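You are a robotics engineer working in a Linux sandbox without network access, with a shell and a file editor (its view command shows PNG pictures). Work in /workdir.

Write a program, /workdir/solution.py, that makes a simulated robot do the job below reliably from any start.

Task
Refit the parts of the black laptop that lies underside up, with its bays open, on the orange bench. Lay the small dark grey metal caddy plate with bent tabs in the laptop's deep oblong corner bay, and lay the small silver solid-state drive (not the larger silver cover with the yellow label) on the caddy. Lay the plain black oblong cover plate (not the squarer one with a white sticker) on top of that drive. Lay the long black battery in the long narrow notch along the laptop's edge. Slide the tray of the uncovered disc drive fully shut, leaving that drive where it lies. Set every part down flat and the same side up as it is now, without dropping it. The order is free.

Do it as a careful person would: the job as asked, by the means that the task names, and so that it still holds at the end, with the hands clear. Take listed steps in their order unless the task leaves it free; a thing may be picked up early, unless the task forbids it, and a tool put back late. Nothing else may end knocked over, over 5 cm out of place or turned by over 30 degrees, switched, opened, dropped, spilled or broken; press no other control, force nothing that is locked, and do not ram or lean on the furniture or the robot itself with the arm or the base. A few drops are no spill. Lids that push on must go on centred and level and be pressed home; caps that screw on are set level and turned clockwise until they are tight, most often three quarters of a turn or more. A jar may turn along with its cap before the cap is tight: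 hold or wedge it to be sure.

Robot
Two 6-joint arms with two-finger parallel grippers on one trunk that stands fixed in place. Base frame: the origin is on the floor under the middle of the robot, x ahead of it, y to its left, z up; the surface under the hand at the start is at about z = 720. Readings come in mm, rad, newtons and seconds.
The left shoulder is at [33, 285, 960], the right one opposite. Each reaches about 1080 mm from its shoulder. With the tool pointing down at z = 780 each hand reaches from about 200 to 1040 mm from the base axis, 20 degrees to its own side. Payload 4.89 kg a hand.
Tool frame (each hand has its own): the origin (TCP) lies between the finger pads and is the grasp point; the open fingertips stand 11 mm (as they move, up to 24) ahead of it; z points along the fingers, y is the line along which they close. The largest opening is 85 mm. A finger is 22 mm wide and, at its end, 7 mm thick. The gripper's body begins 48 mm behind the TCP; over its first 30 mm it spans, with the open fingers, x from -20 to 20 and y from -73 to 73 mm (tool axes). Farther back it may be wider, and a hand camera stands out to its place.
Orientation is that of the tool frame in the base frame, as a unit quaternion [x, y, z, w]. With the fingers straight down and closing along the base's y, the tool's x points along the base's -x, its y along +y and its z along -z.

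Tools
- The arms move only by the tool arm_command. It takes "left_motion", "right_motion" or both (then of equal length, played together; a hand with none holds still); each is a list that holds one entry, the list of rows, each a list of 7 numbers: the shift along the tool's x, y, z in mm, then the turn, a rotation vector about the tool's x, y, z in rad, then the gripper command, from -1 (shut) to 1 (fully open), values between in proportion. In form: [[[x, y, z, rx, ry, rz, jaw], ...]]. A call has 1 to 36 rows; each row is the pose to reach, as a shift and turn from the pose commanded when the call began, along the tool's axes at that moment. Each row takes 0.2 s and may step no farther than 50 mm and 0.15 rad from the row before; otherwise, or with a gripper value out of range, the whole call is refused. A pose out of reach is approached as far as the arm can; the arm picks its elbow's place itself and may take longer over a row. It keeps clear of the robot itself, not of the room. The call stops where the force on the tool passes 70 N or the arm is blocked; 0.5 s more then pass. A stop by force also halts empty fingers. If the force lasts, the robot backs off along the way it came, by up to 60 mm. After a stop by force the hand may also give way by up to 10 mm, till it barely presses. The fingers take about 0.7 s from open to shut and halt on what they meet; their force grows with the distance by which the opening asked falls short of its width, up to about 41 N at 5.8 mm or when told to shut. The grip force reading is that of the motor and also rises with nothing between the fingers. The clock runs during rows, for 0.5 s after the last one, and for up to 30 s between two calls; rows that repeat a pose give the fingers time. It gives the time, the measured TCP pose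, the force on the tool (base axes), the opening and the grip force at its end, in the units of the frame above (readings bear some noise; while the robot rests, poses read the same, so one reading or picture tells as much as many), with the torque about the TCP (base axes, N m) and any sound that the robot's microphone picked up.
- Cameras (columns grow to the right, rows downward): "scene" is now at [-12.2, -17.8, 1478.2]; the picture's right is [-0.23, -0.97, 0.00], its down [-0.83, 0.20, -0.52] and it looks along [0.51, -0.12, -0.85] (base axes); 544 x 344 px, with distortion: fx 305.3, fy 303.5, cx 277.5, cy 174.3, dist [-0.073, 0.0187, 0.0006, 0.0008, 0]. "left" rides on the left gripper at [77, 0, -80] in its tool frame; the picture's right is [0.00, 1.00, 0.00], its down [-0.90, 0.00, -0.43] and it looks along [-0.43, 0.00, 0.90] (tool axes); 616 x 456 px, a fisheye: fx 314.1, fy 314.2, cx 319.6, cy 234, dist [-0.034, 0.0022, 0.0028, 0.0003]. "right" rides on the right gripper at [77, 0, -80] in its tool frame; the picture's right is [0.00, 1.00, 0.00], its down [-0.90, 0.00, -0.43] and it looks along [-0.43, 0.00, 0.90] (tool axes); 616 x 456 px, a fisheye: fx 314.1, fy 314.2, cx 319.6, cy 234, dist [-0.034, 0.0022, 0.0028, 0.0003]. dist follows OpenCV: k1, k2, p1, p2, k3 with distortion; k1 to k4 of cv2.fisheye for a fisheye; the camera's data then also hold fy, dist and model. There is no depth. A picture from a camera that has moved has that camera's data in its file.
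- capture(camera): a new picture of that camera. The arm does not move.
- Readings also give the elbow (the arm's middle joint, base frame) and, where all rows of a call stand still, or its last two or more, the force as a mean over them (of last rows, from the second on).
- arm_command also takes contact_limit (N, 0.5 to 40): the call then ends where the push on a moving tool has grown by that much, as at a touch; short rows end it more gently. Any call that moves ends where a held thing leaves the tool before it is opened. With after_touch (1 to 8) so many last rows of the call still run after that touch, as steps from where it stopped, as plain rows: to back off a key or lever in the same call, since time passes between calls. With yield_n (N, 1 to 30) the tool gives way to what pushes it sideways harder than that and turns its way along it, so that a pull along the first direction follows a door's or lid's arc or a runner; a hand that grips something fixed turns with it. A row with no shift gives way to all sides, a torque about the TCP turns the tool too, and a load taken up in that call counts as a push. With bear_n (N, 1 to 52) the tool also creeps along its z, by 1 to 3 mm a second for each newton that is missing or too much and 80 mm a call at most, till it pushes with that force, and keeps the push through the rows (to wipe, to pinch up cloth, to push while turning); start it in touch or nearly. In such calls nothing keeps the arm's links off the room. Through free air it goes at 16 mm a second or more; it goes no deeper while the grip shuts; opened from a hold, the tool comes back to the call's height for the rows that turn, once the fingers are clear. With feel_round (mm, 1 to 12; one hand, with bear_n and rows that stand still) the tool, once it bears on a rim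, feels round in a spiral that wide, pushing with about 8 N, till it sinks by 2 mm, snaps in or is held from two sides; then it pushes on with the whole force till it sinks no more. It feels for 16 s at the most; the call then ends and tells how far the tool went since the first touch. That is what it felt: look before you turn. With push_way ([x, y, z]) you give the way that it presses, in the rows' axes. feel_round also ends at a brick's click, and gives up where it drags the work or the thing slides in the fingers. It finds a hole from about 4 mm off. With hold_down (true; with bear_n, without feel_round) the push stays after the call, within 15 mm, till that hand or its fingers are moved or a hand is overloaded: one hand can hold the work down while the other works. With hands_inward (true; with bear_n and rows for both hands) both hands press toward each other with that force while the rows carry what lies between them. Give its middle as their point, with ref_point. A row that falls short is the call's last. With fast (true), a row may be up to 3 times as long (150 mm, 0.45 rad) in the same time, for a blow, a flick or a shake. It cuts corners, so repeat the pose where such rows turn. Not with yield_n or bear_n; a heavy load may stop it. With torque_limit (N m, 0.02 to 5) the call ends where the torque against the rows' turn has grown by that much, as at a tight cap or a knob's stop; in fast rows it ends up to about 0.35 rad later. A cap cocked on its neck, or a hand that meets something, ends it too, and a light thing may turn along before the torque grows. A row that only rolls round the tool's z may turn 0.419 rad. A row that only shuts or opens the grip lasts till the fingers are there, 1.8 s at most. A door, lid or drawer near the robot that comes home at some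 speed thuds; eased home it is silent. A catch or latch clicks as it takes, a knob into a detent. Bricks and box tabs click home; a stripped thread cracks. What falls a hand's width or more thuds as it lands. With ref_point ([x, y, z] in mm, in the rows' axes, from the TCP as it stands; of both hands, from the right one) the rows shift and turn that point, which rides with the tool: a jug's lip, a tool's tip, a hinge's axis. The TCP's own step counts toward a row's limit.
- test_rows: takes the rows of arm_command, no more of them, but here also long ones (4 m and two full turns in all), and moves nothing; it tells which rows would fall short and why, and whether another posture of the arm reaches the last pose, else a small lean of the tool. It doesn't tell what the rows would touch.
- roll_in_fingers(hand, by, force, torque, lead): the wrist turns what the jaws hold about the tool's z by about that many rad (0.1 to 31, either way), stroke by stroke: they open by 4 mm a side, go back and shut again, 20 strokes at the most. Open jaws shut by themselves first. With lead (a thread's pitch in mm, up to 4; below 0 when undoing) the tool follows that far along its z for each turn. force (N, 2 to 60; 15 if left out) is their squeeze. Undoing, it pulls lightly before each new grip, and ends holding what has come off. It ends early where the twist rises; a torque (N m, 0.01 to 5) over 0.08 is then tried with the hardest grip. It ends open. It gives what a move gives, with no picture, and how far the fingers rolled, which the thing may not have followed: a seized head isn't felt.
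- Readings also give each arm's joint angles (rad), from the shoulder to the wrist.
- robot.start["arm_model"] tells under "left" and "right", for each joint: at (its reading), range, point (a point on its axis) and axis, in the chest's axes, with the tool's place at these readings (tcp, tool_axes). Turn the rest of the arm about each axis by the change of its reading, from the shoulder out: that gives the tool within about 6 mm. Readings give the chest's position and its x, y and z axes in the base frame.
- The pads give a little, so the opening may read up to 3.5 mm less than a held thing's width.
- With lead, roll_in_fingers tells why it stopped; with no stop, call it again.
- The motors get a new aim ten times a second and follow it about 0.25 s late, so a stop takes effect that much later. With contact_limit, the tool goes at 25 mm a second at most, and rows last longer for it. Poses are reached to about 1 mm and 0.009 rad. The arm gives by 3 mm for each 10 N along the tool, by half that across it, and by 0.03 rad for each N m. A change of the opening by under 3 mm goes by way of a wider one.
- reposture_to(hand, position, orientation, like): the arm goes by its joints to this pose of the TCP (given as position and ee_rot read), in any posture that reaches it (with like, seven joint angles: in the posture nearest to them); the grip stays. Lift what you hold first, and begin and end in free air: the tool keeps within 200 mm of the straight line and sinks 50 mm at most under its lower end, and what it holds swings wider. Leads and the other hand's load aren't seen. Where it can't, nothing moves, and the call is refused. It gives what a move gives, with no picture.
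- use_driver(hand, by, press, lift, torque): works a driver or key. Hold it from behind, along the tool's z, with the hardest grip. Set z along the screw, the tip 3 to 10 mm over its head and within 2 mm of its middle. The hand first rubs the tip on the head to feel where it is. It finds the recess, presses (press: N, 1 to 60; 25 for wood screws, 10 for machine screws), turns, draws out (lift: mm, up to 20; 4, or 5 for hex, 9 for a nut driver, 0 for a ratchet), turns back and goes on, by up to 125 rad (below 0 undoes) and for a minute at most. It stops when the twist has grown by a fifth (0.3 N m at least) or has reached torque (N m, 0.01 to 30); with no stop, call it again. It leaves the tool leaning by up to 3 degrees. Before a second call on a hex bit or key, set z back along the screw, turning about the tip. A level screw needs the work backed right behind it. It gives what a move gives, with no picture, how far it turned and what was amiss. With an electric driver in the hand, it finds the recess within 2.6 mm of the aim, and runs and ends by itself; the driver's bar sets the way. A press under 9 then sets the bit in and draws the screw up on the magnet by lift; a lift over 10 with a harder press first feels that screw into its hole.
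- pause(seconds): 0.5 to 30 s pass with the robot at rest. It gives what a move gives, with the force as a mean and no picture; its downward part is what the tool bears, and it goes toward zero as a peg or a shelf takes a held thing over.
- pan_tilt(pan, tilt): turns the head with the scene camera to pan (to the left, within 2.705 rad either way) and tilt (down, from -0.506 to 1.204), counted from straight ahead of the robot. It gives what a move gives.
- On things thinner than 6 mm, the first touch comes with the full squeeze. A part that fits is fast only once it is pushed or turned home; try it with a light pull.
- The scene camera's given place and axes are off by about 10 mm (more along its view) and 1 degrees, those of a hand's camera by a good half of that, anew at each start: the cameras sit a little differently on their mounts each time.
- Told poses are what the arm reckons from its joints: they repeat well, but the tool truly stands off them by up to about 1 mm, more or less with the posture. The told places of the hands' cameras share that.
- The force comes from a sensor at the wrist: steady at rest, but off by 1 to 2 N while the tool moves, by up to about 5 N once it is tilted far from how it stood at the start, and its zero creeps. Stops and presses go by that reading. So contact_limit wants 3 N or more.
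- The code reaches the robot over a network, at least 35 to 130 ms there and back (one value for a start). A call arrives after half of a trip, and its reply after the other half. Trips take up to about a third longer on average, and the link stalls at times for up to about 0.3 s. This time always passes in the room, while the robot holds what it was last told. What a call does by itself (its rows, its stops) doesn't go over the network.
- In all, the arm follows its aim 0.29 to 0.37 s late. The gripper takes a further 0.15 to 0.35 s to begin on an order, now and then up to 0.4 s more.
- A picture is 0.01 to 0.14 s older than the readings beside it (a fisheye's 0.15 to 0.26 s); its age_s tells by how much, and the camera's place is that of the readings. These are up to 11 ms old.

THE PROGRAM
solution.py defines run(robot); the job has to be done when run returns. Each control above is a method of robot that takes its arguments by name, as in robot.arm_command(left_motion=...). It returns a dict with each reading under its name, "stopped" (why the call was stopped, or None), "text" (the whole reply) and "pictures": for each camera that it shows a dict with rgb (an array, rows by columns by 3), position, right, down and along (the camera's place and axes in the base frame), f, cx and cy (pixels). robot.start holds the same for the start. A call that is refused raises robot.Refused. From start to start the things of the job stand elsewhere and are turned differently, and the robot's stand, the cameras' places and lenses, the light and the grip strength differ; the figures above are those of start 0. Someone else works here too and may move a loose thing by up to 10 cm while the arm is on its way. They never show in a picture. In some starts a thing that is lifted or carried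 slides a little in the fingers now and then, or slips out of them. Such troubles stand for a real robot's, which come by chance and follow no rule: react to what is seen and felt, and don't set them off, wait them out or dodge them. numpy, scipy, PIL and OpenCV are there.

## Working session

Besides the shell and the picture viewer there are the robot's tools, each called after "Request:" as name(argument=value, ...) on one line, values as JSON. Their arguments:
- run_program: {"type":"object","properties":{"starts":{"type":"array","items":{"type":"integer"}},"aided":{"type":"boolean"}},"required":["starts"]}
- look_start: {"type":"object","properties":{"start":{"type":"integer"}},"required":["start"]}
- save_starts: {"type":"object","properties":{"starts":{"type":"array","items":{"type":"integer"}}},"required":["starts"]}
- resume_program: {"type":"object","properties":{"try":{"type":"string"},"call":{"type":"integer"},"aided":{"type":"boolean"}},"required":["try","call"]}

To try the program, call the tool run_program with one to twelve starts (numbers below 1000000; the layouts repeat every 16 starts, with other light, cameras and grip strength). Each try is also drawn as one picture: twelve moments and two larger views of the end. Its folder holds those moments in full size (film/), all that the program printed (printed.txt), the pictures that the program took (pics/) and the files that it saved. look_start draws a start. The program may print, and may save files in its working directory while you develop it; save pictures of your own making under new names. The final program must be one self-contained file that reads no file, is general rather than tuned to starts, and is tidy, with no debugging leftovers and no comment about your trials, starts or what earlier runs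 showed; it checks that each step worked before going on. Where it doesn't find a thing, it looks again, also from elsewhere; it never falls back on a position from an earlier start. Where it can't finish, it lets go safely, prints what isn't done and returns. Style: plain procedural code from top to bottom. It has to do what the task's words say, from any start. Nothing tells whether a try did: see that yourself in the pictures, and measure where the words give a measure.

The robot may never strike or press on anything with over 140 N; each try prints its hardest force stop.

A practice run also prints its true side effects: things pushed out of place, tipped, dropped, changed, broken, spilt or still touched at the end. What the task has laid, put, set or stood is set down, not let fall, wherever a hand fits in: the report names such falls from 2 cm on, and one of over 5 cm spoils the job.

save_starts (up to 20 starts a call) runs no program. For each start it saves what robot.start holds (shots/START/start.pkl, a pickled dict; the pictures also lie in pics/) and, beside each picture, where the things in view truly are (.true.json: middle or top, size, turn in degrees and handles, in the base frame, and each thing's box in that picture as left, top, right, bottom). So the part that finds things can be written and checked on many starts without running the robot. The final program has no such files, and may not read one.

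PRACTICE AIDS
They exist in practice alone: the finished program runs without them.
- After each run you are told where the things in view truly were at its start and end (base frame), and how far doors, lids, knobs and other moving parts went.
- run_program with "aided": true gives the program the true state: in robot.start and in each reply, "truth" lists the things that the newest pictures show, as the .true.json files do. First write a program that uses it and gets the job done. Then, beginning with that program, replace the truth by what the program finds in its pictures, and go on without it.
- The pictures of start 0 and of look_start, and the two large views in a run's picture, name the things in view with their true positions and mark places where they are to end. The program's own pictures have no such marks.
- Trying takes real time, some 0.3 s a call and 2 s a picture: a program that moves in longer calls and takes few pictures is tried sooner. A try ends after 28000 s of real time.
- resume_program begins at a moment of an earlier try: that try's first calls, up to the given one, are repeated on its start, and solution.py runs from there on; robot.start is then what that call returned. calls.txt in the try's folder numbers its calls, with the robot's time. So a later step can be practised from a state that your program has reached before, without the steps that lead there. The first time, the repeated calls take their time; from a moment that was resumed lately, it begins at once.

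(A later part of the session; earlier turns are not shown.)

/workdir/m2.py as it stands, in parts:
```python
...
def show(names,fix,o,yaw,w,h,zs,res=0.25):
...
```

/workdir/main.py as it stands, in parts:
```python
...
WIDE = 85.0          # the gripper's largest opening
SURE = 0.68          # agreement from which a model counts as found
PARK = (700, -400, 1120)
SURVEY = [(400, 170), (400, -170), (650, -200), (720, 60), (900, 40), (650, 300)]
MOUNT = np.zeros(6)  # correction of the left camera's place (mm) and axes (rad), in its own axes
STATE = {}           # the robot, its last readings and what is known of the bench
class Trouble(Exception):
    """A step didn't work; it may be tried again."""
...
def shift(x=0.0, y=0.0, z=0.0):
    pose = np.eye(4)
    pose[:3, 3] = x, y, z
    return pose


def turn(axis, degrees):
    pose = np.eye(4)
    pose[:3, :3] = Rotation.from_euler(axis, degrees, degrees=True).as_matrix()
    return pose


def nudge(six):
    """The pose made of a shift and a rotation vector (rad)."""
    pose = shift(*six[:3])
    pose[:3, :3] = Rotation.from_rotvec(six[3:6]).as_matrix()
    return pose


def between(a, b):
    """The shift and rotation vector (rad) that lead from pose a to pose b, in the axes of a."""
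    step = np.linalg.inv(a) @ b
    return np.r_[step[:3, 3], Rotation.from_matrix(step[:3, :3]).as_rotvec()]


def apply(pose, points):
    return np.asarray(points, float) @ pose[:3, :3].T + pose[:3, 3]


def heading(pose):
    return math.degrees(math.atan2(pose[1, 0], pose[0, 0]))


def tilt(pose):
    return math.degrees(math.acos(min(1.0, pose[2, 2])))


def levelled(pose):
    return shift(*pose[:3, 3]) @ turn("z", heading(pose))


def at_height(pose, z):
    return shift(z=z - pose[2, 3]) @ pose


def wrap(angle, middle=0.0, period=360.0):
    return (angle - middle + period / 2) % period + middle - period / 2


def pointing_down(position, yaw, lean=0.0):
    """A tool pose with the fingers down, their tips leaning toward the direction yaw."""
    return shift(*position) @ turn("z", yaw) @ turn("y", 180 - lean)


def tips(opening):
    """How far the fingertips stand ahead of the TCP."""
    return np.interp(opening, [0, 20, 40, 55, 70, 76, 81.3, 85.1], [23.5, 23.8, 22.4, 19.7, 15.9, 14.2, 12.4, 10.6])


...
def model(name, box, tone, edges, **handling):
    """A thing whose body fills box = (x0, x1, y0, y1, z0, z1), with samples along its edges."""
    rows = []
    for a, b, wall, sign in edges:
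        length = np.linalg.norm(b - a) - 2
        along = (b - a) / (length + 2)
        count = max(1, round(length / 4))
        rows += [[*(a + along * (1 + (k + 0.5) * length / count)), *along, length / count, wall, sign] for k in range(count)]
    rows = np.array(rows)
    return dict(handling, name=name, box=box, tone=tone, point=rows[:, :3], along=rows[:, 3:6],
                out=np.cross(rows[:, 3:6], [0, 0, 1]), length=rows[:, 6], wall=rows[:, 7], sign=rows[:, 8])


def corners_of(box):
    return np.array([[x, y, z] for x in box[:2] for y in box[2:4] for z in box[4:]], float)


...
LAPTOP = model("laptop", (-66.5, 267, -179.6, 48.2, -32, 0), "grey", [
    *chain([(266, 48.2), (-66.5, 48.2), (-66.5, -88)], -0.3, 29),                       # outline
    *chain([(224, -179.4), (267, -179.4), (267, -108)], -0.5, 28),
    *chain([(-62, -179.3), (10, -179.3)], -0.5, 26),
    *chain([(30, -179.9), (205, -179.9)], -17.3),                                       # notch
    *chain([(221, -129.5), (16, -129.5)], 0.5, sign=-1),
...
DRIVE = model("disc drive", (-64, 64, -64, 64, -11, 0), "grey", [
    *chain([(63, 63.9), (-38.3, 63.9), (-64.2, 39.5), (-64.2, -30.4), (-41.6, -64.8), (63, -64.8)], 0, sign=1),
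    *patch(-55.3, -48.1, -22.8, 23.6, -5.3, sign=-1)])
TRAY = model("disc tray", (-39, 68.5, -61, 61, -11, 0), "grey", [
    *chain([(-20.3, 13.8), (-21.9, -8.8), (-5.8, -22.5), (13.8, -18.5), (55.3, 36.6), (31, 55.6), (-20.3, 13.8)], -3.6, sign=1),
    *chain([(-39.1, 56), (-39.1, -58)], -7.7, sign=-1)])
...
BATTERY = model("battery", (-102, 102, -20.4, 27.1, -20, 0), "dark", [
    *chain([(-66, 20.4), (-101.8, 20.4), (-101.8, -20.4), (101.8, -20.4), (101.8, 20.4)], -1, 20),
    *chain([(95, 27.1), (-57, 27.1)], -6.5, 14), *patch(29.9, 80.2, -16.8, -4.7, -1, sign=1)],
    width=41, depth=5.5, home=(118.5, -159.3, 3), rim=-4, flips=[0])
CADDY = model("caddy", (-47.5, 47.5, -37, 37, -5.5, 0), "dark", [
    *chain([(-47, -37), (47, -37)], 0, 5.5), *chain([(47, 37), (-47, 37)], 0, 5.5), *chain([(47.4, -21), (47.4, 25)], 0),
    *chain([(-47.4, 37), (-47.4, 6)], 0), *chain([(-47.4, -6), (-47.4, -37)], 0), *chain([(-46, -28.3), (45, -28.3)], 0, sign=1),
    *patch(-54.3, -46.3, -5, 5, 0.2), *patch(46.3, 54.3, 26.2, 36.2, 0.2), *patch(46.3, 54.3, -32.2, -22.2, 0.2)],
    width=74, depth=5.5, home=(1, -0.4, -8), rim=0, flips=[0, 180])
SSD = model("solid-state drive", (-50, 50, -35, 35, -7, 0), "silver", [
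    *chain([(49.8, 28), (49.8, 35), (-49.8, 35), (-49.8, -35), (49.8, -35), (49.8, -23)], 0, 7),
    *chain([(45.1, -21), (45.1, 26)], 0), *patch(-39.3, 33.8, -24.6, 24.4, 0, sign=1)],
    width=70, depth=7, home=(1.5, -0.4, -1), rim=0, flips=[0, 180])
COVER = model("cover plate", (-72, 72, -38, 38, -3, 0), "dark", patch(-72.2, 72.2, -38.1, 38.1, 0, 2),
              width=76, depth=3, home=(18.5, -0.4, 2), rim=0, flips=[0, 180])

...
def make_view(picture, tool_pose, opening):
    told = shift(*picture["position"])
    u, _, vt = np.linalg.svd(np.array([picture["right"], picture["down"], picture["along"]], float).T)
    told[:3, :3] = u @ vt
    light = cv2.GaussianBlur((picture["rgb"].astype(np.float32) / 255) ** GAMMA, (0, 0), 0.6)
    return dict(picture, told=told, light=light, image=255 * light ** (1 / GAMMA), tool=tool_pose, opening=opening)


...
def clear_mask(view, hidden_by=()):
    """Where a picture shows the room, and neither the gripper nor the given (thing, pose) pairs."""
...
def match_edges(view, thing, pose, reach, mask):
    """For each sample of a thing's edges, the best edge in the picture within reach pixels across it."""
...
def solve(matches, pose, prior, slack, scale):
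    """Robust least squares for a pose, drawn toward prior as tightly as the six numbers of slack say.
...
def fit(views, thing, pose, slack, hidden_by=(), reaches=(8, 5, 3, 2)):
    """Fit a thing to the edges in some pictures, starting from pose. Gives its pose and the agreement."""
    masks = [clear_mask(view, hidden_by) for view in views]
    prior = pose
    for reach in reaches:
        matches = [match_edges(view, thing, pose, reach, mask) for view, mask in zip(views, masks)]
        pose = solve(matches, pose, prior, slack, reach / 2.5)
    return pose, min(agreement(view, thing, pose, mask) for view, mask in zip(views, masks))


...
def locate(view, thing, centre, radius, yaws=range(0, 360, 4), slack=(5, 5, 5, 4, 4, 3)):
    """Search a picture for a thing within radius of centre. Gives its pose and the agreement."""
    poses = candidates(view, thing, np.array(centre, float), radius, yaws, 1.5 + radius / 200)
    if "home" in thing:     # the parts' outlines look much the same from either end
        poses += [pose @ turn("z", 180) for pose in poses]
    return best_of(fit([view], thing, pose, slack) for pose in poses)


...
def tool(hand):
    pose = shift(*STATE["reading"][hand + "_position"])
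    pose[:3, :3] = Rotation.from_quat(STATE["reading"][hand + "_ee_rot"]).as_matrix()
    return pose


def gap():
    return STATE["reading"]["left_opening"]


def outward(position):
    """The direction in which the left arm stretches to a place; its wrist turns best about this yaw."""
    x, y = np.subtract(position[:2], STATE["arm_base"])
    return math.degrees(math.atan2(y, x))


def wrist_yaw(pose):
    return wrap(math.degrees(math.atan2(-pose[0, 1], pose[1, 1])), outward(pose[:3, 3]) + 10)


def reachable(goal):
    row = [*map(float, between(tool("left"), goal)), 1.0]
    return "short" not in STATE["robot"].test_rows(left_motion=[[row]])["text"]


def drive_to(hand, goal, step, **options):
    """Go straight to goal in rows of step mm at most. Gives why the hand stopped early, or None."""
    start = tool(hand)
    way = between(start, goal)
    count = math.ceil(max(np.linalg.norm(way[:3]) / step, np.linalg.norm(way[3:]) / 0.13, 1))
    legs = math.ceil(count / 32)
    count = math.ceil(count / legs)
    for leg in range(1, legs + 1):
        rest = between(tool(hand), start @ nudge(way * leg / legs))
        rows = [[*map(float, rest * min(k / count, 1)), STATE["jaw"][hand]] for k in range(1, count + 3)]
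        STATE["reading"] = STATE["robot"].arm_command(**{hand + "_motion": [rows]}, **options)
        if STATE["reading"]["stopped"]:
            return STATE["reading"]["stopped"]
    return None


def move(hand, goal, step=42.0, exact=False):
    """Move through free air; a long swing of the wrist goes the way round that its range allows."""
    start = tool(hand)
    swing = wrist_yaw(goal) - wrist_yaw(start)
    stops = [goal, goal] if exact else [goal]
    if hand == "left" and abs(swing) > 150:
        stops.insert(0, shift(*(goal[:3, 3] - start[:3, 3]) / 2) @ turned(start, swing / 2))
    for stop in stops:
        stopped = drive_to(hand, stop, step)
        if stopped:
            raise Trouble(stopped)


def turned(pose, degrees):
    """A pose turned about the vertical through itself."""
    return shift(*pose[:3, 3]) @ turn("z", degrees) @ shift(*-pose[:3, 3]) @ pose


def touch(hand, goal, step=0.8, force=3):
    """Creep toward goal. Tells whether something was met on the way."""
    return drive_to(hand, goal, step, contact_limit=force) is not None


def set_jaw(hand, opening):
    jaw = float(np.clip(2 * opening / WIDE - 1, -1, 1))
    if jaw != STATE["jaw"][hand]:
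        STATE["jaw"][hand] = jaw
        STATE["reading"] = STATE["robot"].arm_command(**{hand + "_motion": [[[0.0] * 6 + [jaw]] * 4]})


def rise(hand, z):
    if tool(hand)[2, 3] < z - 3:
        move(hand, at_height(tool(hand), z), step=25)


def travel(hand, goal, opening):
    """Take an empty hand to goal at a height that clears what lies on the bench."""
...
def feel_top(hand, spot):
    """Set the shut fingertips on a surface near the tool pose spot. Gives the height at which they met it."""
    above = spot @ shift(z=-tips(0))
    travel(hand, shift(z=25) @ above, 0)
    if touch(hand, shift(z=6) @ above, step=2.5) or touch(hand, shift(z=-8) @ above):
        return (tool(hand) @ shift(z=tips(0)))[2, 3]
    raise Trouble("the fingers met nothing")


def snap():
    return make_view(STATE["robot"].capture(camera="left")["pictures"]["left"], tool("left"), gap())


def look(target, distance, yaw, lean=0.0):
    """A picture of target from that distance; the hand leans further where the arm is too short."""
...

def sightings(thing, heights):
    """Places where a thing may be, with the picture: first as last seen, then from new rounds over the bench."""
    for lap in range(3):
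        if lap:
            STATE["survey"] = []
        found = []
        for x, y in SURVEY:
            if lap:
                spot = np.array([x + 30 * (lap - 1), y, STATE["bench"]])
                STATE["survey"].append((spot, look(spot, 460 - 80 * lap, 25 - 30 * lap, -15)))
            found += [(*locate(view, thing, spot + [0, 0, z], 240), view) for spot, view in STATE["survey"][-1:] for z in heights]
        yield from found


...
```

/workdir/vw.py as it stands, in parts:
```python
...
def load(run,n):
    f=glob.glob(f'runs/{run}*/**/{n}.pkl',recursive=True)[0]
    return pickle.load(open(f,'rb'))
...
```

```bash
cd /workdir; python - <<'E'
import json,glob
T={}
for f in glob.glob('/workdir/shots/0/pics/*.true.json')+glob.glob('/workdir/shots/12/pics/*.true.json')[:0]:
    d=json.load(open(f)); d=d if isinstance(d,list) else d.get('things',d)
    for t in d: T[t['name']]=t
import pickle
for n in ('ov1','ov2','cal0','ssd_far','cal1','cal3'):
    for t in pickle.load(open(f'runs/006_start16/{n}.pkl','rb'))['truth']: T[t['name']]=t
for n,t in T.items(): print(n,t.get('centre') or t.get('top'),t.get('size'),t.get('foot_top_z'),t.get('moves',''))
E
python - <<'E'
s=open('/workdir/main.py').read()
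i=s.index('def sightings(thing, heights):')
s=s[:i]+'''def survey(lap):
    """Take pictures of the whole bench, from other places on each lap."""
    spots = [np.array([x + 25 * lap, y, STATE["bench"]]) for x, y in SURVEY]
    STATE["survey"] = [(spot, look(spot, 380 - 40 * lap, outward(spot) + 30 - 30 * lap, -15)) for spot in spots]


def sightings(thing):
    """Poses where a thing may be, likeliest first: as last seen, then from ever new surveys."""
    if thing["name"] in STATE["seen"]:
        yield STATE["seen"][thing["name"]]
    thickness = -thing["box"][4]
    levels = [thickness] if thing is LAPTOP else [thickness, thickness + 27]     # on the bench, or on something
    for lap in range(3):
        if lap or not STATE["survey"]:
            survey(lap)
        fits = [locate(view, thing, spot + [0, 0, z], 240) for spot, view in STATE["survey"] for z in levels]
        tried = []
        for pose, sure in sorted(fits, key=lambda pair: -pair[1]):
            if sure > 0.55 and len(tried) < 3 and all(np.linalg.norm(pose[:2, 3] - place) > 40 for place in tried):
                tried.append(pose[:2, 3])
                yield pose


def find(thing):
    """The pose of a thing from a close look at it, and that picture."""
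    for guess in sightings(thing):
        middle = apply(guess, corners_of(thing["box"]).mean(0))
        view = look(middle, 130 + thing["radius"], outward(middle) + 20, -5)
        pose, sure = locate(view, thing, guess[:3, 3], 130)
        if sure > SURE:
            STATE["seen"][thing["name"]] = pose
            return pose, view
    raise Trouble(f"the {thing['name']} wasn't found")


def measure_laptop():
    """Find the laptop, feel its height, and calibrate the camera's mount on it from several sides."""
    laptop = level = levelled(find(LAPTOP)[0])
    slack = [30, 30, 30, 0.1, 0.1, 3, 8, 8, 12, 1, 1, 1]
    views, matches = [], []
    for x, y, distance, yaw, lean in [(100, -70, 330, -90, -5), (100, -50, 210, 0, 0), (120, -110, 180, -90, 10),
                                      (140, -70, 210, 180, 0), (40, -10, 150, 180, -10)]:
        views.append(look(apply(level, (x, y, 0)), distance, heading(level) + yaw, lean))
        seen, _ = locate(views[-1], LAPTOP, laptop[:3, 3], 30, heading(laptop) + np.array([-2, 0, 2]), (10, 10, 10, 1, 1, 3))
        matches.append(match_edges(views[-1], LAPTOP, seen, 2, clear_mask(views[-1])))
        for scale in (10, 2):
            laptop = solve(matches, laptop, level, slack, scale)
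    top = feel_top("left", pointing_down(apply(laptop, (-10, -80, 0)), heading(laptop) - 90))
    slack[2] = 0.05
    for scale in (10, 2):
        laptop = solve(matches, laptop, at_height(level, top), slack, scale)
    laptop, sure = fit(views, LAPTOP, at_height(levelled(laptop), top), slack, reaches=(3, 2))
    if sure < 0.55:
        raise Trouble("the pictures of the laptop don't agree")
    STATE["laptop"], STATE["bench"] = levelled(laptop), top + LAPTOP["box"][4]


def follow_laptop(view, hidden_by):
    """The laptop's pose as a new picture has it."""
    laptop, sure = fit([view], LAPTOP, STATE["laptop"], (2, 2, 0.5, 0.1, 0.1, 0.5), hidden_by, (6, 3, 2))
    if sure < 0.4:
        STATE["laptop"] = None
        raise Trouble("the laptop isn't where it was")
    return laptop


# ---------------------------------------------------------------- the parts

def home_of(part, laptop, like):
    """A part's pose in the laptop, with its ends the way round that is nearest to the pose like."""
    homes = [laptop @ shift(*part["home"]) @ turn("z", flip) for flip in part["flips"]]
    return max(homes, key=lambda home: home[:3, 0] @ like[:3, 0])


def grip_on(part, pose, lean):
    """The tool pose whose fingers take a part across its width, leaning along its length."""
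    flip = wrap(heading(pose), outward(pose[:3, 3]), 180) - heading(pose)
    rest = levelled(pose) if tilt(pose) < 2 else pose
    corner = 11 * math.sin(math.radians(lean))      # a leaning fingertip's corner stands this much lower
    return rest @ pointing_down((0, 0, corner - part["depth"]), flip, lean) @ shift(z=-tips(part["width"]))


def hover_over(part):
    """Bring the open fingers over a part, following it if it was moved. Gives its pose and the grip."""
    for _ in range(3):
        pose, far = find(part)
        margin = turn("z", outward(pose[:3, 3]))[:3, 0] * 12
        lean = next((a for a in range(0, 30, 3) if reachable(shift(*margin) @ grip_on(part, pose, a))), 30)
        travel("left", shift(z=25) @ grip_on(part, pose, lean), part["width"] + 8)
        pose, sure = fit([far, snap()], part, pose, (3, 3, 3, 3, 3, 2), reaches=(6, 3, 2))
        if sure > 0.55:
            return pose, grip_on(part, pose, lean)
    raise Trouble(f"the {part['name']} doesn't stay where it was seen")


def holds(part):
    return STATE["jaw"]["left"] == -1 and abs(gap() - part["width"]) < 4


def pick(part):
    """Take a part and lift it clear. Gives its pose in the tool's frame."""
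    pose, grip = hover_over(part)
    advance = tips(part["width"]) - tips(gap())       # the fingertips come forward as they shut
    move("left", shift(z=10) @ grip, step=10, exact=True)
    if touch("left", shift(z=-advance - 1.5) @ grip if part["depth"] >= -part["box"][4] else grip):
        short = tool("left")[2, 3] + advance - grip[2, 3]
        if short > part["depth"] / 2 + 1:
            raise Trouble(f"something is in the fingers' way at the {part['name']}")
        move("left", shift(z=short + 0.2) @ grip)
    set_jaw("left", 0)
    in_hand = np.linalg.inv(tool("left")) @ pose
    if not holds(part):
        raise Trouble(f"the {part['name']} isn't between the fingers")
    move("left", shift(z=9) @ tool("left"), step=3)
    return in_hand


def see_in_hand(part, in_hand):
    """Look at the held part and the laptop. Gives the part's pose in the tool's frame, and the picture."""
    if not holds(part):
        raise Trouble(f"the {part['name']} slipped out")
    view = snap()
    slides = [tool("left") @ in_hand @ shift(x) @ turn("y", pitch) for x, pitch in [(0, 0), (-7, 0), (7, 0), (0, -6), (0, 6)]]
    pose, sure = best_of(fit([view], part, slide, (4, 1, 3, 1, 6, 1), reaches=(14, 8, 4, 2)) for slide in slides)
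    if sure < 0.45:
        raise Trouble(f"the {part['name']} isn't seen in the fingers")
    return np.linalg.inv(tool("left")) @ pose, view


def carry(part, in_hand):
    """Carry a part, low and level, to over its home. Gives its pose in the tool's frame."""
    laptop, thickness = STATE["laptop"], -part["box"][4]
    flip = min(part["flips"], key=lambda a: (laptop @ turn("z", a) @ np.linalg.inv(in_hand))[:3, 1] @ laptop[:3, 1])
    x, y, _ = between(laptop, tool("left") @ in_hand)[:3]
    route = [(*part["home"][:2], 24)]
    if y > 60 + part["radius"]:                       # from in front, the way over the bay passes nothing tall
        route = [(0, 60 + part["radius"], 13), (0, 0, 22)] + route
    rise("left", tool("left")[2, 3] + apply(laptop, route[0])[2] + thickness - (tool("left") @ in_hand)[2, 3])
    for x, y, z in route:
        in_hand, _ = see_in_hand(part, in_hand)
        move("left", laptop @ shift(x, y, z + thickness) @ turn("z", flip) @ np.linalg.inv(in_hand), step=25)
    return in_hand


def lower(part, in_hand):
    """Line the held part up with its home, lower it till it or the fingers rest, and let go."""
    lowest = max(0, part["rim"] + part["depth"] - part["home"][2])     # how far over its home it may end
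    clear = 6 - part["box"][4] - part["home"][2]                       # and where it is clear of the laptop
    for _ in range(6):
        in_hand, view = see_in_hand(part, in_hand)
        pose = tool("left") @ in_hand
        home = home_of(part, follow_laptop(view, [(part, pose)]), pose)
        off, goal = between(home, pose), home @ np.linalg.inv(in_hand)
        lined_up = np.linalg.norm(off[:2]) + abs(off[5]) * part["radius"] < 2
        if lined_up and off[2] < lowest + 2.5:
            set_jaw("left", part["width"] + 5)
            move("left", shift(z=20) @ tool("left"), step=5)
            return
        rise("left", goal[2, 3] + clear)
        move("left", shift(z=clear) @ goal, step=8, exact=True)
        if lined_up:
            touch("left", shift(z=-3) @ goal)
    raise Trouble(f"the {part['name']} doesn't go in")


def settled(part):
    """Whether a part lies flat at its home; one that has caught on a rim is slid off it."""
    for _ in range(3):
        home = STATE["laptop"] @ shift(*part["home"])
        view = look(home[:3, 3], 100 + part["radius"], heading(home) + 180, -10)
        home = follow_laptop(view, [(part, home)]) @ shift(*part["home"])
        pose, sure = locate(view, part, home[:3, 3], 15, heading(home) + np.arange(-6, 7, 3), (3, 3, 2, 3, 3, 2))
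        if sure < 0.4:
            return False
        off = between(home_of(part, home @ shift(*-np.array(part["home"])), pose), pose)
        proud = feel_top("left", pointing_down(at_height(pose, home[2, 3])[:3, 3], heading(home) - 90)) - home[2, 3]
        if proud < -2:
            return False
        if proud < 2 and np.linalg.norm(off[:2]) < 6 and abs(off[5]) < math.radians(4):
            return True
        move("left", shift(z=-1.5) @ tool("left"))
        drive_to("left", shift(*(home - pose)[:2, 3]) @ tool("left"), 1.0, contact_limit=10)
    return False


def refit(part):
    """Lay a part in its home."""
    if part["name"] not in STATE["seen"] or not settled(part):
        try:
            lower(part, carry(part, pick(part)))
        finally:
            if part["name"] in STATE["seen"]:
                STATE["seen"][part["name"]][:2, 3] = tool("left")[:2, 3]
        if not settled(part):
            raise Trouble(f"the {part['name']} doesn't lie flat in its place")
    STATE["placed"].append(part)


# ---------------------------------------------------------------- the tray

def see_tray():
    """The disc drive's pose and how far its tray stands out."""
    drive, view = find(DRIVE)
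    drive, _ = fit([view], DRIVE, at_height(levelled(drive), STATE["laptop"][2, 3] - DRIVE["box"][4]), (3, 3, 0.3, 0.2, 0.2, 2))
    tray, sure = best_of(fit([view], TRAY, drive @ shift(x), (5, 0.5, 0.3, 0.1, 0.1, 0.5)) for x in range(0, 100, 6))
    if sure < 0.5:
        raise Trouble("the tray isn't seen")
    return drive, between(drive, tray)[0]


def shut_tray():
    """Hold the drive down by its rear plate with the right hand, and push the tray home with the left."""
    drive, out = see_tray()
    across = wrap(heading(drive) - 90, 0, 180) - heading(drive)
    pusher = drive @ pointing_down((TRAY["box"][1] + 7, 0, -7), across) @ shift(z=-tips(0))
    along = drive[:3, 0]
    travel("left", shift(*along * (out + 10)) @ shift(z=30) @ pusher, 0)
    feel_top("right", drive @ shift(-48, 0, -5.3) @ turn("y", -20) @ pointing_down((0, 0, 0), across))
    move("right", shift(z=-2.5) @ tool("right"))
    if touch("left", shift(*along * (out + 10)) @ pusher, step=2):
        raise Trouble("something is in the way in front of the tray")
    touch("left", shift(*along * 5) @ pusher, step=2.5, force=6)
    touch("left", shift(*along * -4) @ pusher, step=0.5, force=4)
    move("left", shift(*along * 8) @ tool("left"), step=4)
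    clear_hands()
    if see_tray()[1] > 1.2:
        raise Trouble("the tray still stands out")


# ---------------------------------------------------------------- the job

def clear_hands():
    """Set down what the left hand holds, raise both hands and put the right one aside."""
    if STATE["jaw"]["left"] == -1 and gap() > 3:
        touch("left", at_height(tool("left"), STATE["bench"]), step=1.5)
        set_jaw("left", gap() + 6)
    for hand in ("left", "right"):
        rise(hand, STATE["bench"] + 130)
    move("right", pointing_down(PARK, 0))


def attempt(step, *arguments):
    """Do a step, trying again after trouble. Tells whether it was done."""
    for _ in range(5):
        try:
            clear_hands()
            if STATE["laptop"] is None:
                measure_laptop()
            step(*arguments)
            return True
        except (Trouble, STATE["robot"].Refused) as trouble:
            print("Trouble:", trouble)
    return False


def run(robot):
    start = robot.start
    STATE.update(robot=robot, reading=start, jaw=dict(left=1.0, right=1.0), bench=720.0, laptop=None,
                 arm_base=start["arm_model"]["left"]["point"][0][:2], survey=[], seen={}, placed=[])
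    STATE["camera"] = np.linalg.inv(tool("left")) @ make_view(start["pictures"]["left"], tool("left"), WIDE)["told"]
    MOUNT[:] = 0

    undone = [] if attempt(shut_tray) else ["the disc tray isn't shut"]
    attempt(refit, BATTERY)
    for part in (CADDY, SSD, COVER):
        if not attempt(refit, part):
            break
    placed = [part["name"] for part in STATE["placed"]]
    undone += [f"the {part['name']} isn't in place" for part in (BATTERY, CADDY, SSD, COVER) if part["name"] not in placed]
    attempt(lambda: None)
    print("Not done: " + "; ".join(undone) if undone else "All parts are in place and the tray is shut.")
'''
s=s.replace('''    return dict(handling, name=name, box=box, tone=tone, point=''','''    radius = math.hypot(box[1] - box[0], box[3] - box[2]) / 2
    return dict(handling, name=name, box=box, radius=radius, tone=tone, point=''')
s=s.replace('''    masks = [clear_mask(view, hidden_by) for view in views]
''','''    if thing is LAPTOP:
        hidden_by = [*hidden_by, *((part, pose @ shift(*part["home"])) for part in STATE["placed"])]
    masks = [clear_mask(view, hidden_by) for view in views]
''')
s=s.replace('''    count = math.ceil(max(np.linalg.norm(way[:3]) / step, np.linalg.norm(way[3:]) / 0.13, 1))
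    legs = math.ceil(count / 32)
    count = math.ceil(count / legs)
    for leg in range(1, legs + 1):
        rest = between(tool(hand), start @ nudge(way * leg / legs))
        rows = [[*map(float, rest * min(k / count, 1)), STATE["jaw"][hand]] for k in range(1, count + 3)]
''','''    legs = math.ceil(rows_for(way, step) / 32)
    for leg in range(1, legs + 1):
        rest = between(tool(hand), start @ nudge(way * leg / legs))
        count = rows_for(rest, step)
        rows = [[*map(float, rest * min(k / count, 1)), STATE["jaw"][hand]] for k in range(1, min(count + 2, 36) + 1)]
''')
s=s.replace('''def drive_to(hand, goal, step, **options):''','''def rows_for(way, step):
    return math.ceil(max(np.linalg.norm(way[:3]) / step, np.linalg.norm(way[3:]) / 0.13, 1))


def drive_to(hand, goal, step, **options):''')
s=s.replace('''            raise Trouble(stopped)
''','''            raise Trouble(stopped)
    if exact and np.linalg.norm(between(tool(hand), goal)[:3]) > 2:
        raise Trouble("the hand fell short of its goal")
''')
s=s.replace('home=(1, -0.4, -8)','home=(1.5, -0.4, -8)').replace('home=(1.5, -0.4, -1)','home=(4.5, -0.4, -1)').replace('home=(18.5, -0.4, 2)','home=(17, -0.4, 2)')
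open('/workdir/main.py','w').write(s)
E
cat > dbg.py <<'E'


# ================================================================ development only
import pickle as _pk, time as _tm
np.set_printoptions(precision=1, suppress=True, linewidth=200)
_N = dict(calls=0, snaps=0, known={}, depth=0)
_NAMES = ('disk caddy', 'solid-state drive', 'service cover', 'laptop battery', 'disc drive', 'opened laptop', 'disc tray')
_LOG = []
def _log(*a):
    _LOG.append(' '.join(map(str, (_N['calls'], STATE.get('reading', {}).get('time_s'), *a))))
    open('log.txt', 'w').write('\n'.join(_LOG) + '\n')
def _P(p): return np.r_[p[:3, 3], heading(p), tilt(p)]
class _Spy:
    def __init__(s, robot): s.robot = robot; s.start = robot.start; s.Refused = robot.Refused
    def __getattr__(s, n):
        def f(**kw):
            r = getattr(s.robot, n)(**kw); _N['calls'] += 1
            for t in r.get('truth') or []:
                if t['name'] in _NAMES:
                    k = (t['centre'], t.get('yaw'), t.get('tilt'), t.get('now'))
                    if _N['known'].get(t['name']) != k:
                        h = (np.linalg.inv(tool('left') if 'left_position' not in r else shift(*r['left_position']) @ nudge([0, 0, 0, *Rotation.from_quat(r['left_ee_rot']).as_rotvec()])) @ [*t['centre'], 1])[:3]
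                        _log('      T', t['name'], *k, 'inhand', h)
                    _N['known'][t['name']] = k
            if n == 'arm_command':
                h = 'left' if 'left_motion' in kw else 'right'
                if r.get('stopped') or 'contact_limit' in kw:
                    _log('   touch', h, r[h + '_position'], r[h + '_force'], r[h + '_opening'], (r['stopped'] or '-')[:50])
                for line in r['text'].split('\n'):
                    if 'short' in line or 'sound' in line or 'heard' in line: _log('   TEXT', line[:200])
            return r
        return f
def _wrap(name, show):
    f = globals()[name]
    def g(*a, **k):
        _N['depth'] += 1
        try: r = f(*a, **k)
        except Trouble as e:
            _log(name, 'TROUBLE', e); raise
        finally: _N['depth'] -= 1
        s = show(r, *a, **k)
        if s is not None: _log(name, *s)
        return r
    globals()[name] = g
def _snap(r):
    _N['snaps'] += 1
    _pk.dump(dict(pic={k: v for k, v in r.items() if k not in ('light', 'image')}, mount=MOUNT.copy(), laptop=STATE['laptop'], known=dict(_N['known'])), open('v%03d.pkl' % _N['snaps'], 'wb'))
    return ('v%03d' % _N['snaps'], tool('left')[:3, 3], round(wrist_yaw(tool('left'))))
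_wrap('snap', _snap)
_wrap('locate', lambda r, v, t, c, rad, *a: (t['name'], rad, _P(r[0]), round(r[1], 2)) if rad < 200 or r[1] > 0.55 else None)
_bo = best_of
def best_of(fits):
    r = _bo(fits); _N['sure'] = round(r[1], 2); return r
_ft = fit
def fit(*a, **k):
    r = _ft(*a, **k); _N['fit'] = round(r[1], 2); return r
def _six(x): return np.r_[x[:3], np.degrees(x[3:])]
_wrap('measure_laptop', lambda r: (_P(STATE['laptop']), _six(MOUNT), _N['fit']))
_wrap('follow_laptop', lambda r, *a: (_six(between(STATE['laptop'], r)), _N['fit']))
_wrap('hover_over', lambda r, p: (p['name'], _P(r[0]), _N['fit'], 'lean', round(180 - tilt(r[1]))))
_wrap('pick', lambda r, p: (p['name'], r[:3, 3], gap()))
_wrap('see_in_hand', lambda r, p, h: ('change', _six(between(h, r[0])), _N['sure'], gap(), 'off', _six(between(home_of(p, STATE['laptop'], tool('left') @ r[0]), tool('left') @ r[0]))))
_wrap('feel_top', lambda r, h, s: (h, round(r, 1), 'rel', round(r - s[2, 3], 1)))
_wrap('settled', lambda r, p: (p['name'], r))
_wrap('lower', lambda r, p, h: (p['name'],))
_wrap('see_tray', lambda r: (_P(r[0]), round(r[1], 2), _N['sure']))
_run = run
def run(robot):
    t = _tm.time()
    _run(_Spy(robot))
    print('robot time', STATE['reading']['time_s'], 'calls', _N['calls'], 'real', round(_tm.time() - t))
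E
cat main.py dbg.py > solution.py; python -c "import solution"; python - <<'E'
import pickle
d=pickle.load(open('/workdir/shots/0/start.pkl','rb')); print(d['arm_model']['left'].keys(), d['arm_model']['left']['point'][0], d['arm_model']['left']['range'])
E
```

```text
disk caddy [266.0, 9.0, 720.0] [74.0, 94.0, 6.0] [715.0, 726.0] 
laptop disk bay [640.0, -74.0, 739.0] [112.0, 77.0] None 
solid-state drive [948.0, 83.0, 747.0] [70.0, 100.0, 7.0] [738.0, 757.0] 
laptop battery [416.0, -76.0, 730.0] [204.0, 48.0, 20.0] [720.0, 740.0] 
laptop battery bay [783.0, 56.0, 735.0] [208.0, 50.0] None 
service cover [344.0, -287.0, 721.0] [76.0, 144.0, 3.0] [720.0, 723.0] 
disc tray [653.0, 189.0, 756.0] None None slides
hair dryer cord [543.0, -203.0, 726.0] None None 
flat screwdriver [715.0, -171.0, 729.0] [208.0, 18.0, 18.0] [720.0, 738.0] 
mains tester [672.0, -161.0, 727.0] [141.0, 16.0, 16.0] [719.0, 736.0] 
driver bit [590.0, -312.0, 747.0] [40.0, 7.0, 7.0] [744.0, 751.0] 
screw case [635.0, -319.0, 750.0] [78.0, 134.0, 18.0] [741.0, 759.0] 
prying pick [679.0, -306.0, 745.0] [25.0, 22.0, 1.0] [744.0, 745.0] 
laser sled [626.0, 197.0, 760.0] None None slides
drive spindle [655.0, 172.0, 760.0] None None turns
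near memory clip [667.0, 12.0, 748.0] None None turns
floor fan vanes [226.0, -621.0, 992.0] None None turns
disc drive [660.0, 110.0, 758.0] [128.0, 128.0, 11.0] [752.0, 763.0] 
red meter plug [601.0, 366.0, 758.0] [7.0, 7.0, 12.0] [752.0, 764.0] 
drive cover [350.0, 400.0, 723.0] [128.0, 130.0, 6.0] [720.0, 726.0] 
test lead [557.0, 375.0, 730.0] None None 
hair dryer plug [585.0, -841.0, 763.0] [55.0, 36.0, 45.0] [740.0, 785.0] 
bottom cover [661.0, -506.0, 744.0] [118.0, 112.0, 6.0] [741.0, 747.0] 
memory module [701.0, 20.0, 746.0] [30.0, 68.0, 3.0] [744.0, 747.0] 
opened laptop [696.0, 31.0, 740.0] [334.0, 228.0, 24.0] [728.0, 752.0] 
far memory clip [736.0, 18.0, 748.0] None None turns
black laptop lid [695.0, 31.0, 723.0] None None turns
laptop keyboard [947.0, 30.0, 735.0] [320.0, 104.0, 5.0] [727.0, 744.0] 
usb cable [980.0, 124.0, 736.0] None None 
laptop chassis [970.0, 17.0, 726.0] [378.0, 248.0, 13.0] [720.0, 733.0] 
screen bezel [993.0, 17.0, 735.0] [378.0, 250.0, 4.0] [733.0, 737.0] 
phone plug [1014.0, 146.0, 730.0] [26.0, 10.0, 6.0] [727.0, 733.0] 
broken cable clip [952.0, 234.0, 725.0] [24.0, 18.0, 11.0] [720.0, 731.0] 
jack plug [914.0, 242.0, 727.0] [77.0, 13.0, 13.0] [720.0, 733.0] 
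spare jack plug [930.0, 241.0, 727.0] [77.0, 13.0, 13.0] [718.0, 736.0] 
usb plug [1024.0, -14.0, 731.0] [39.0, 15.0, 8.0] [727.0, 734.0] 
dict_keys(['at', 'range', 'point', 'axis', 'slides', 'tcp', 'tool_axes']) [60.0, 420.0, 0.0] [[-2.96706, 2.96706], [-1.65806, 1.95477], [0.0, 0.0], [0.03491, 2.86234], [-1.15192, 4.76475], [-2.96706, 2.96706], [-3.05433, 3.05433]]
```

```bash
cd /workdir; python - <<'E'
s=open('main.py').read()
def rep(a,b):
    global s
    assert s.count(a)==1,(s.count(a),a)
    s=s.replace(a,b)
rep('''    if touch("left", shift(z=-advance - 1.5) @ grip if part["depth"] >= -part["box"][4] else grip):
        short = tool("left")[2, 3] + advance - grip[2, 3]
        if short > part["depth"] / 2 + 1:
            raise Trouble(f"something is in the fingers' way at the {part['name']}")
        move("left", shift(z=short + 0.2) @ grip)
''','''    touched = touch("left", shift(z=-advance - 1.5) @ grip)
    short = tool("left")[2, 3] + advance - grip[2, 3] if touched else 0
    if short > part["depth"] / 2 + 1:
        raise Trouble(f"something is in the fingers' way at the {part['name']}")
    move("left", shift(z=short + 0.2) @ grip)
''')
rep('''def reachable(goal):
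    row = [*map(float, between(tool("left"), goal)), 1.0]
    return "short" not in STATE["robot"].test_rows(left_motion=[[row]])["text"]
''','''def stops_to(hand, goal):
    """The way to goal; a long swing of the left wrist goes the way round that its range allows."""
    start = tool(hand)
    swing = wrist_yaw(goal) - wrist_yaw(start)
    if hand == "right" or abs(swing) < 150:
        return [goal]
    return [shift(*(start[:3, 3] + goal[:3, 3]) / 2) @ turn("z", swing / 2) @ shift(*-start[:3, 3]) @ start, goal]


def reachable(goal):
    rows = [[*map(float, between(tool("left"), stop)), 1.0] for stop in stops_to("left", goal)]
    return "short" not in STATE["robot"].test_rows(left_motion=[rows])["text"]
''')
rep('''    """Move through free air; a long swing of the wrist goes the way round that its range allows."""
    start = tool(hand)
    swing = wrist_yaw(goal) - wrist_yaw(start)
    stops = [goal, goal] if exact else [goal]
    if hand == "left" and abs(swing) > 150:
        stops.insert(0, shift(*(goal[:3, 3] - start[:3, 3]) / 2) @ turned(start, swing / 2))
    for stop in stops:
''','''    """Move through free air; an exact move ends with a correction."""
    for stop in stops_to(hand, goal) + [goal] * exact:
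''')
rep('''def turned(pose, degrees):
    """A pose turned about the vertical through itself."""
    return shift(*pose[:3, 3]) @ turn("z", degrees) @ shift(*-pose[:3, 3]) @ pose


''','')
rep('''Gives the height at which they met it."""''','''Gives the height at which they met it, or None."""''')
rep('''    raise Trouble("the fingers met nothing")
''','''    return None
''')
rep('''    slack[2] = 0.05
''','''    if top is None:
        raise Trouble("the laptop isn't felt where it was seen")
    slack[2] = 0.05
''')
i=s.index('def settled(part):'); j=s.index('def refit(part):')
s=s[:i]+'''def settled(part):
    """Whether a part lies flat at its home; one that has caught on a rim is slid off it."""
    for _ in range(3):
        home = STATE["laptop"] @ shift(*part["home"])
        view = look(home[:3, 3], 100 + part["radius"], heading(home) + 180, -10)
        home = follow_laptop(view, [(part, home)]) @ shift(*part["home"])
        pose, sure = locate(view, part, home[:3, 3], 15, heading(home) + np.arange(-6, 7, 3), (3, 3, 2, 3, 3, 2))
        if sure < 0.4:
            return False
        top = feel_top("left", pointing_down([*pose[:2, 3], home[2, 3]], heading(home) - 90))
        if top is None or top < home[2, 3] - 2:
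            return False
        back = (home - pose)[:2, 3]
        if top < home[2, 3] + 2 and np.linalg.norm(back) < 6 and abs(wrap(heading(pose) - heading(home), 0, 180)) < 4:
            return True
        move("left", shift(z=-1.5) @ tool("left"))
        touch("left", shift(*back) @ tool("left"), force=10)
    return False


'''+s[j:]
rep('''    feel_top("right", drive @ shift(-48, 0, -5.3) @ turn("y", -20) @ pointing_down((0, 0, 0), across))
''','''    if feel_top("right", drive @ shift(-48, 0, -5.3) @ turn("y", -20) @ pointing_down((0, 0, 0), across)) is None:
        raise Trouble("the disc drive isn't felt where it was seen")
''')
rep('shift(*along * 5) @ pusher, step=2.5, force=6','shift(*along * 8) @ pusher, step=2.5, force=6')
rep('shift(*along * -4) @ pusher, step=0.5, force=4','shift(*along * -3) @ pusher, step=0.5, force=4')
open('main.py','w').write(s)
E
cat main.py dbg.py > solution.py; python -c "import solution"
```

```text
(no output)
```

Request:
run_program(starts=[24], aided=true)

```text
start 24: the program ran to its end; ended at 754 s after 525 calls; force stops 0; side effects: none; picture: runs/008_start24/film.png
truly, at the start (base frame, mm): disk caddy middle [280.0, 64.0, 723.0], turned -73.0 degrees; laptop disk bay top [640.0, -74.0, 739.0], turned -85.0 degrees; solid-state drive middle [948.0, 83.0, 747.0], turned -103.0 degrees; laptop battery middle [426.0, 7.0, 730.0], turned -81.0 degrees; laptop battery bay top [783.0, 56.0, 735.0], turned -85.0 degrees; service cover middle [436.0, -313.0, 721.0], turned 158.0 degrees; disc tray middle [653.0, 189.0, 756.0], slid to 60.0 (shut 0.0, open 95.0); red meter plug middle [601.0, 366.0, 758.0], turned -102.0 degrees; zero knob middle [654.0, 358.0, 755.0], turned to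 -0.0 degrees (shut -90.0, open 90.0); range dial middle [637.0, 402.0, 756.0], turned to -0.0 degrees (shut 0.0, open 330.0); laser sled middle [626.0, 197.0, 760.0], slid to 0.0 (shut 0.0, open 16.0); test lead middle [657.0, 414.0, 748.0]; black meter plug middle [618.0, 446.0, 758.0], turned -102.0 degrees; multimeter middle [673.0, 393.0, 737.0], turned -102.0 degrees; drive spindle middle [655.0, 172.0, 760.0], turned to -0.0 degrees (shut 0.0, open 360.0); test lead middle [557.0, 375.0, 730.0]
truly, at the end (base frame, mm): disk caddy middle [639.0, -73.0, 742.0], turned -175.0 degrees; laptop disk bay top [640.0, -74.0, 739.0], turned -85.0 degrees; solid-state drive middle [948.0, 83.0, 747.0], turned -103.0 degrees; laptop battery middle [785.0, 54.0, 745.0], turned 95.0 degrees; laptop battery bay top [783.0, 56.0, 735.0], turned -85.0 degrees; service cover middle [436.0, -313.0, 721.0], turned 158.0 degrees; disc tray middle [659.0, 127.0, 756.0], slid to 0.0 (shut 0.0, open 95.0); range dial middle [637.0, 402.0, 756.0], turned to -0.0 degrees (shut 0.0, open 330.0); zero knob middle [654.0, 358.0, 755.0], turned to -0.0 degrees (shut -90.0, open 90.0); red meter plug middle [601.0, 366.0, 758.0], turned -102.0 degrees; test lead middle [657.0, 414.0, 748.0]; black meter plug middle [618.0, 446.0, 758.0], turned -102.0 degrees; multimeter middle [673.0, 393.0, 737.0], turned -102.0 degrees; test lead middle [557.0, 375.0, 730.0]; network plug middle [553.0, 406.0, 724.0], turned -137.0 degrees; phone plug middle [674.0, 475.0, 723.0], turned -85.0 degrees
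truly, parts that move: disc tray slides from 0 (shut) to 95 (open) mm: 60 at the start, 0 to 60 on the way, 0 at the end; zero knob turns from -90 (shut) to 90 (open) degrees: -0 at the start, -0 to -0 on the way, -0 at the end; range dial turns from 0 (shut) to 330 (open) degrees: -0 at the start, -0 to -0 on the way, -0 at the end; laser sled slides from 0 (shut) to 16 (open) mm: 0 at the start, 0 to 0 on the way, 0 at the end; drive spindle turns from 0 (shut) to 360 (open) degrees: -0 at the start, -0 to -0 on the way, 0 at the end; clear case lid turns from 0 (shut) to 180 (open) degrees: 180 at the start, 180 to 180 on the way, 180 at the end; tweezer arm turns from 0 (shut) to 3 (open) degrees: -0 at the start, -0 to -0 on the way, -0 at the end; near memory clip turns from 0 (shut) to 4 (open) degrees: 0 at the start, 0 to 0 on the way, 0 at the end
Trouble: the tray isn't seen
Trouble: the tray isn't seen
Trouble: the tray isn't seen
Trouble: the tray isn't seen
Trouble: the tray isn't seen
Trouble: the battery isn't seen in the fingers
Trouble: the caddy doesn't lie flat in its place
Trouble: the caddy wasn't found
Trouble: the caddy wasn't found
Trouble: the caddy wasn't found
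Trouble: the caddy wasn't found
Not done: the disc tray isn't shut; the caddy isn't in place; the solid-state drive isn't in place; the cover plate isn't in place
robot time 754.3 calls 525 real 786
```

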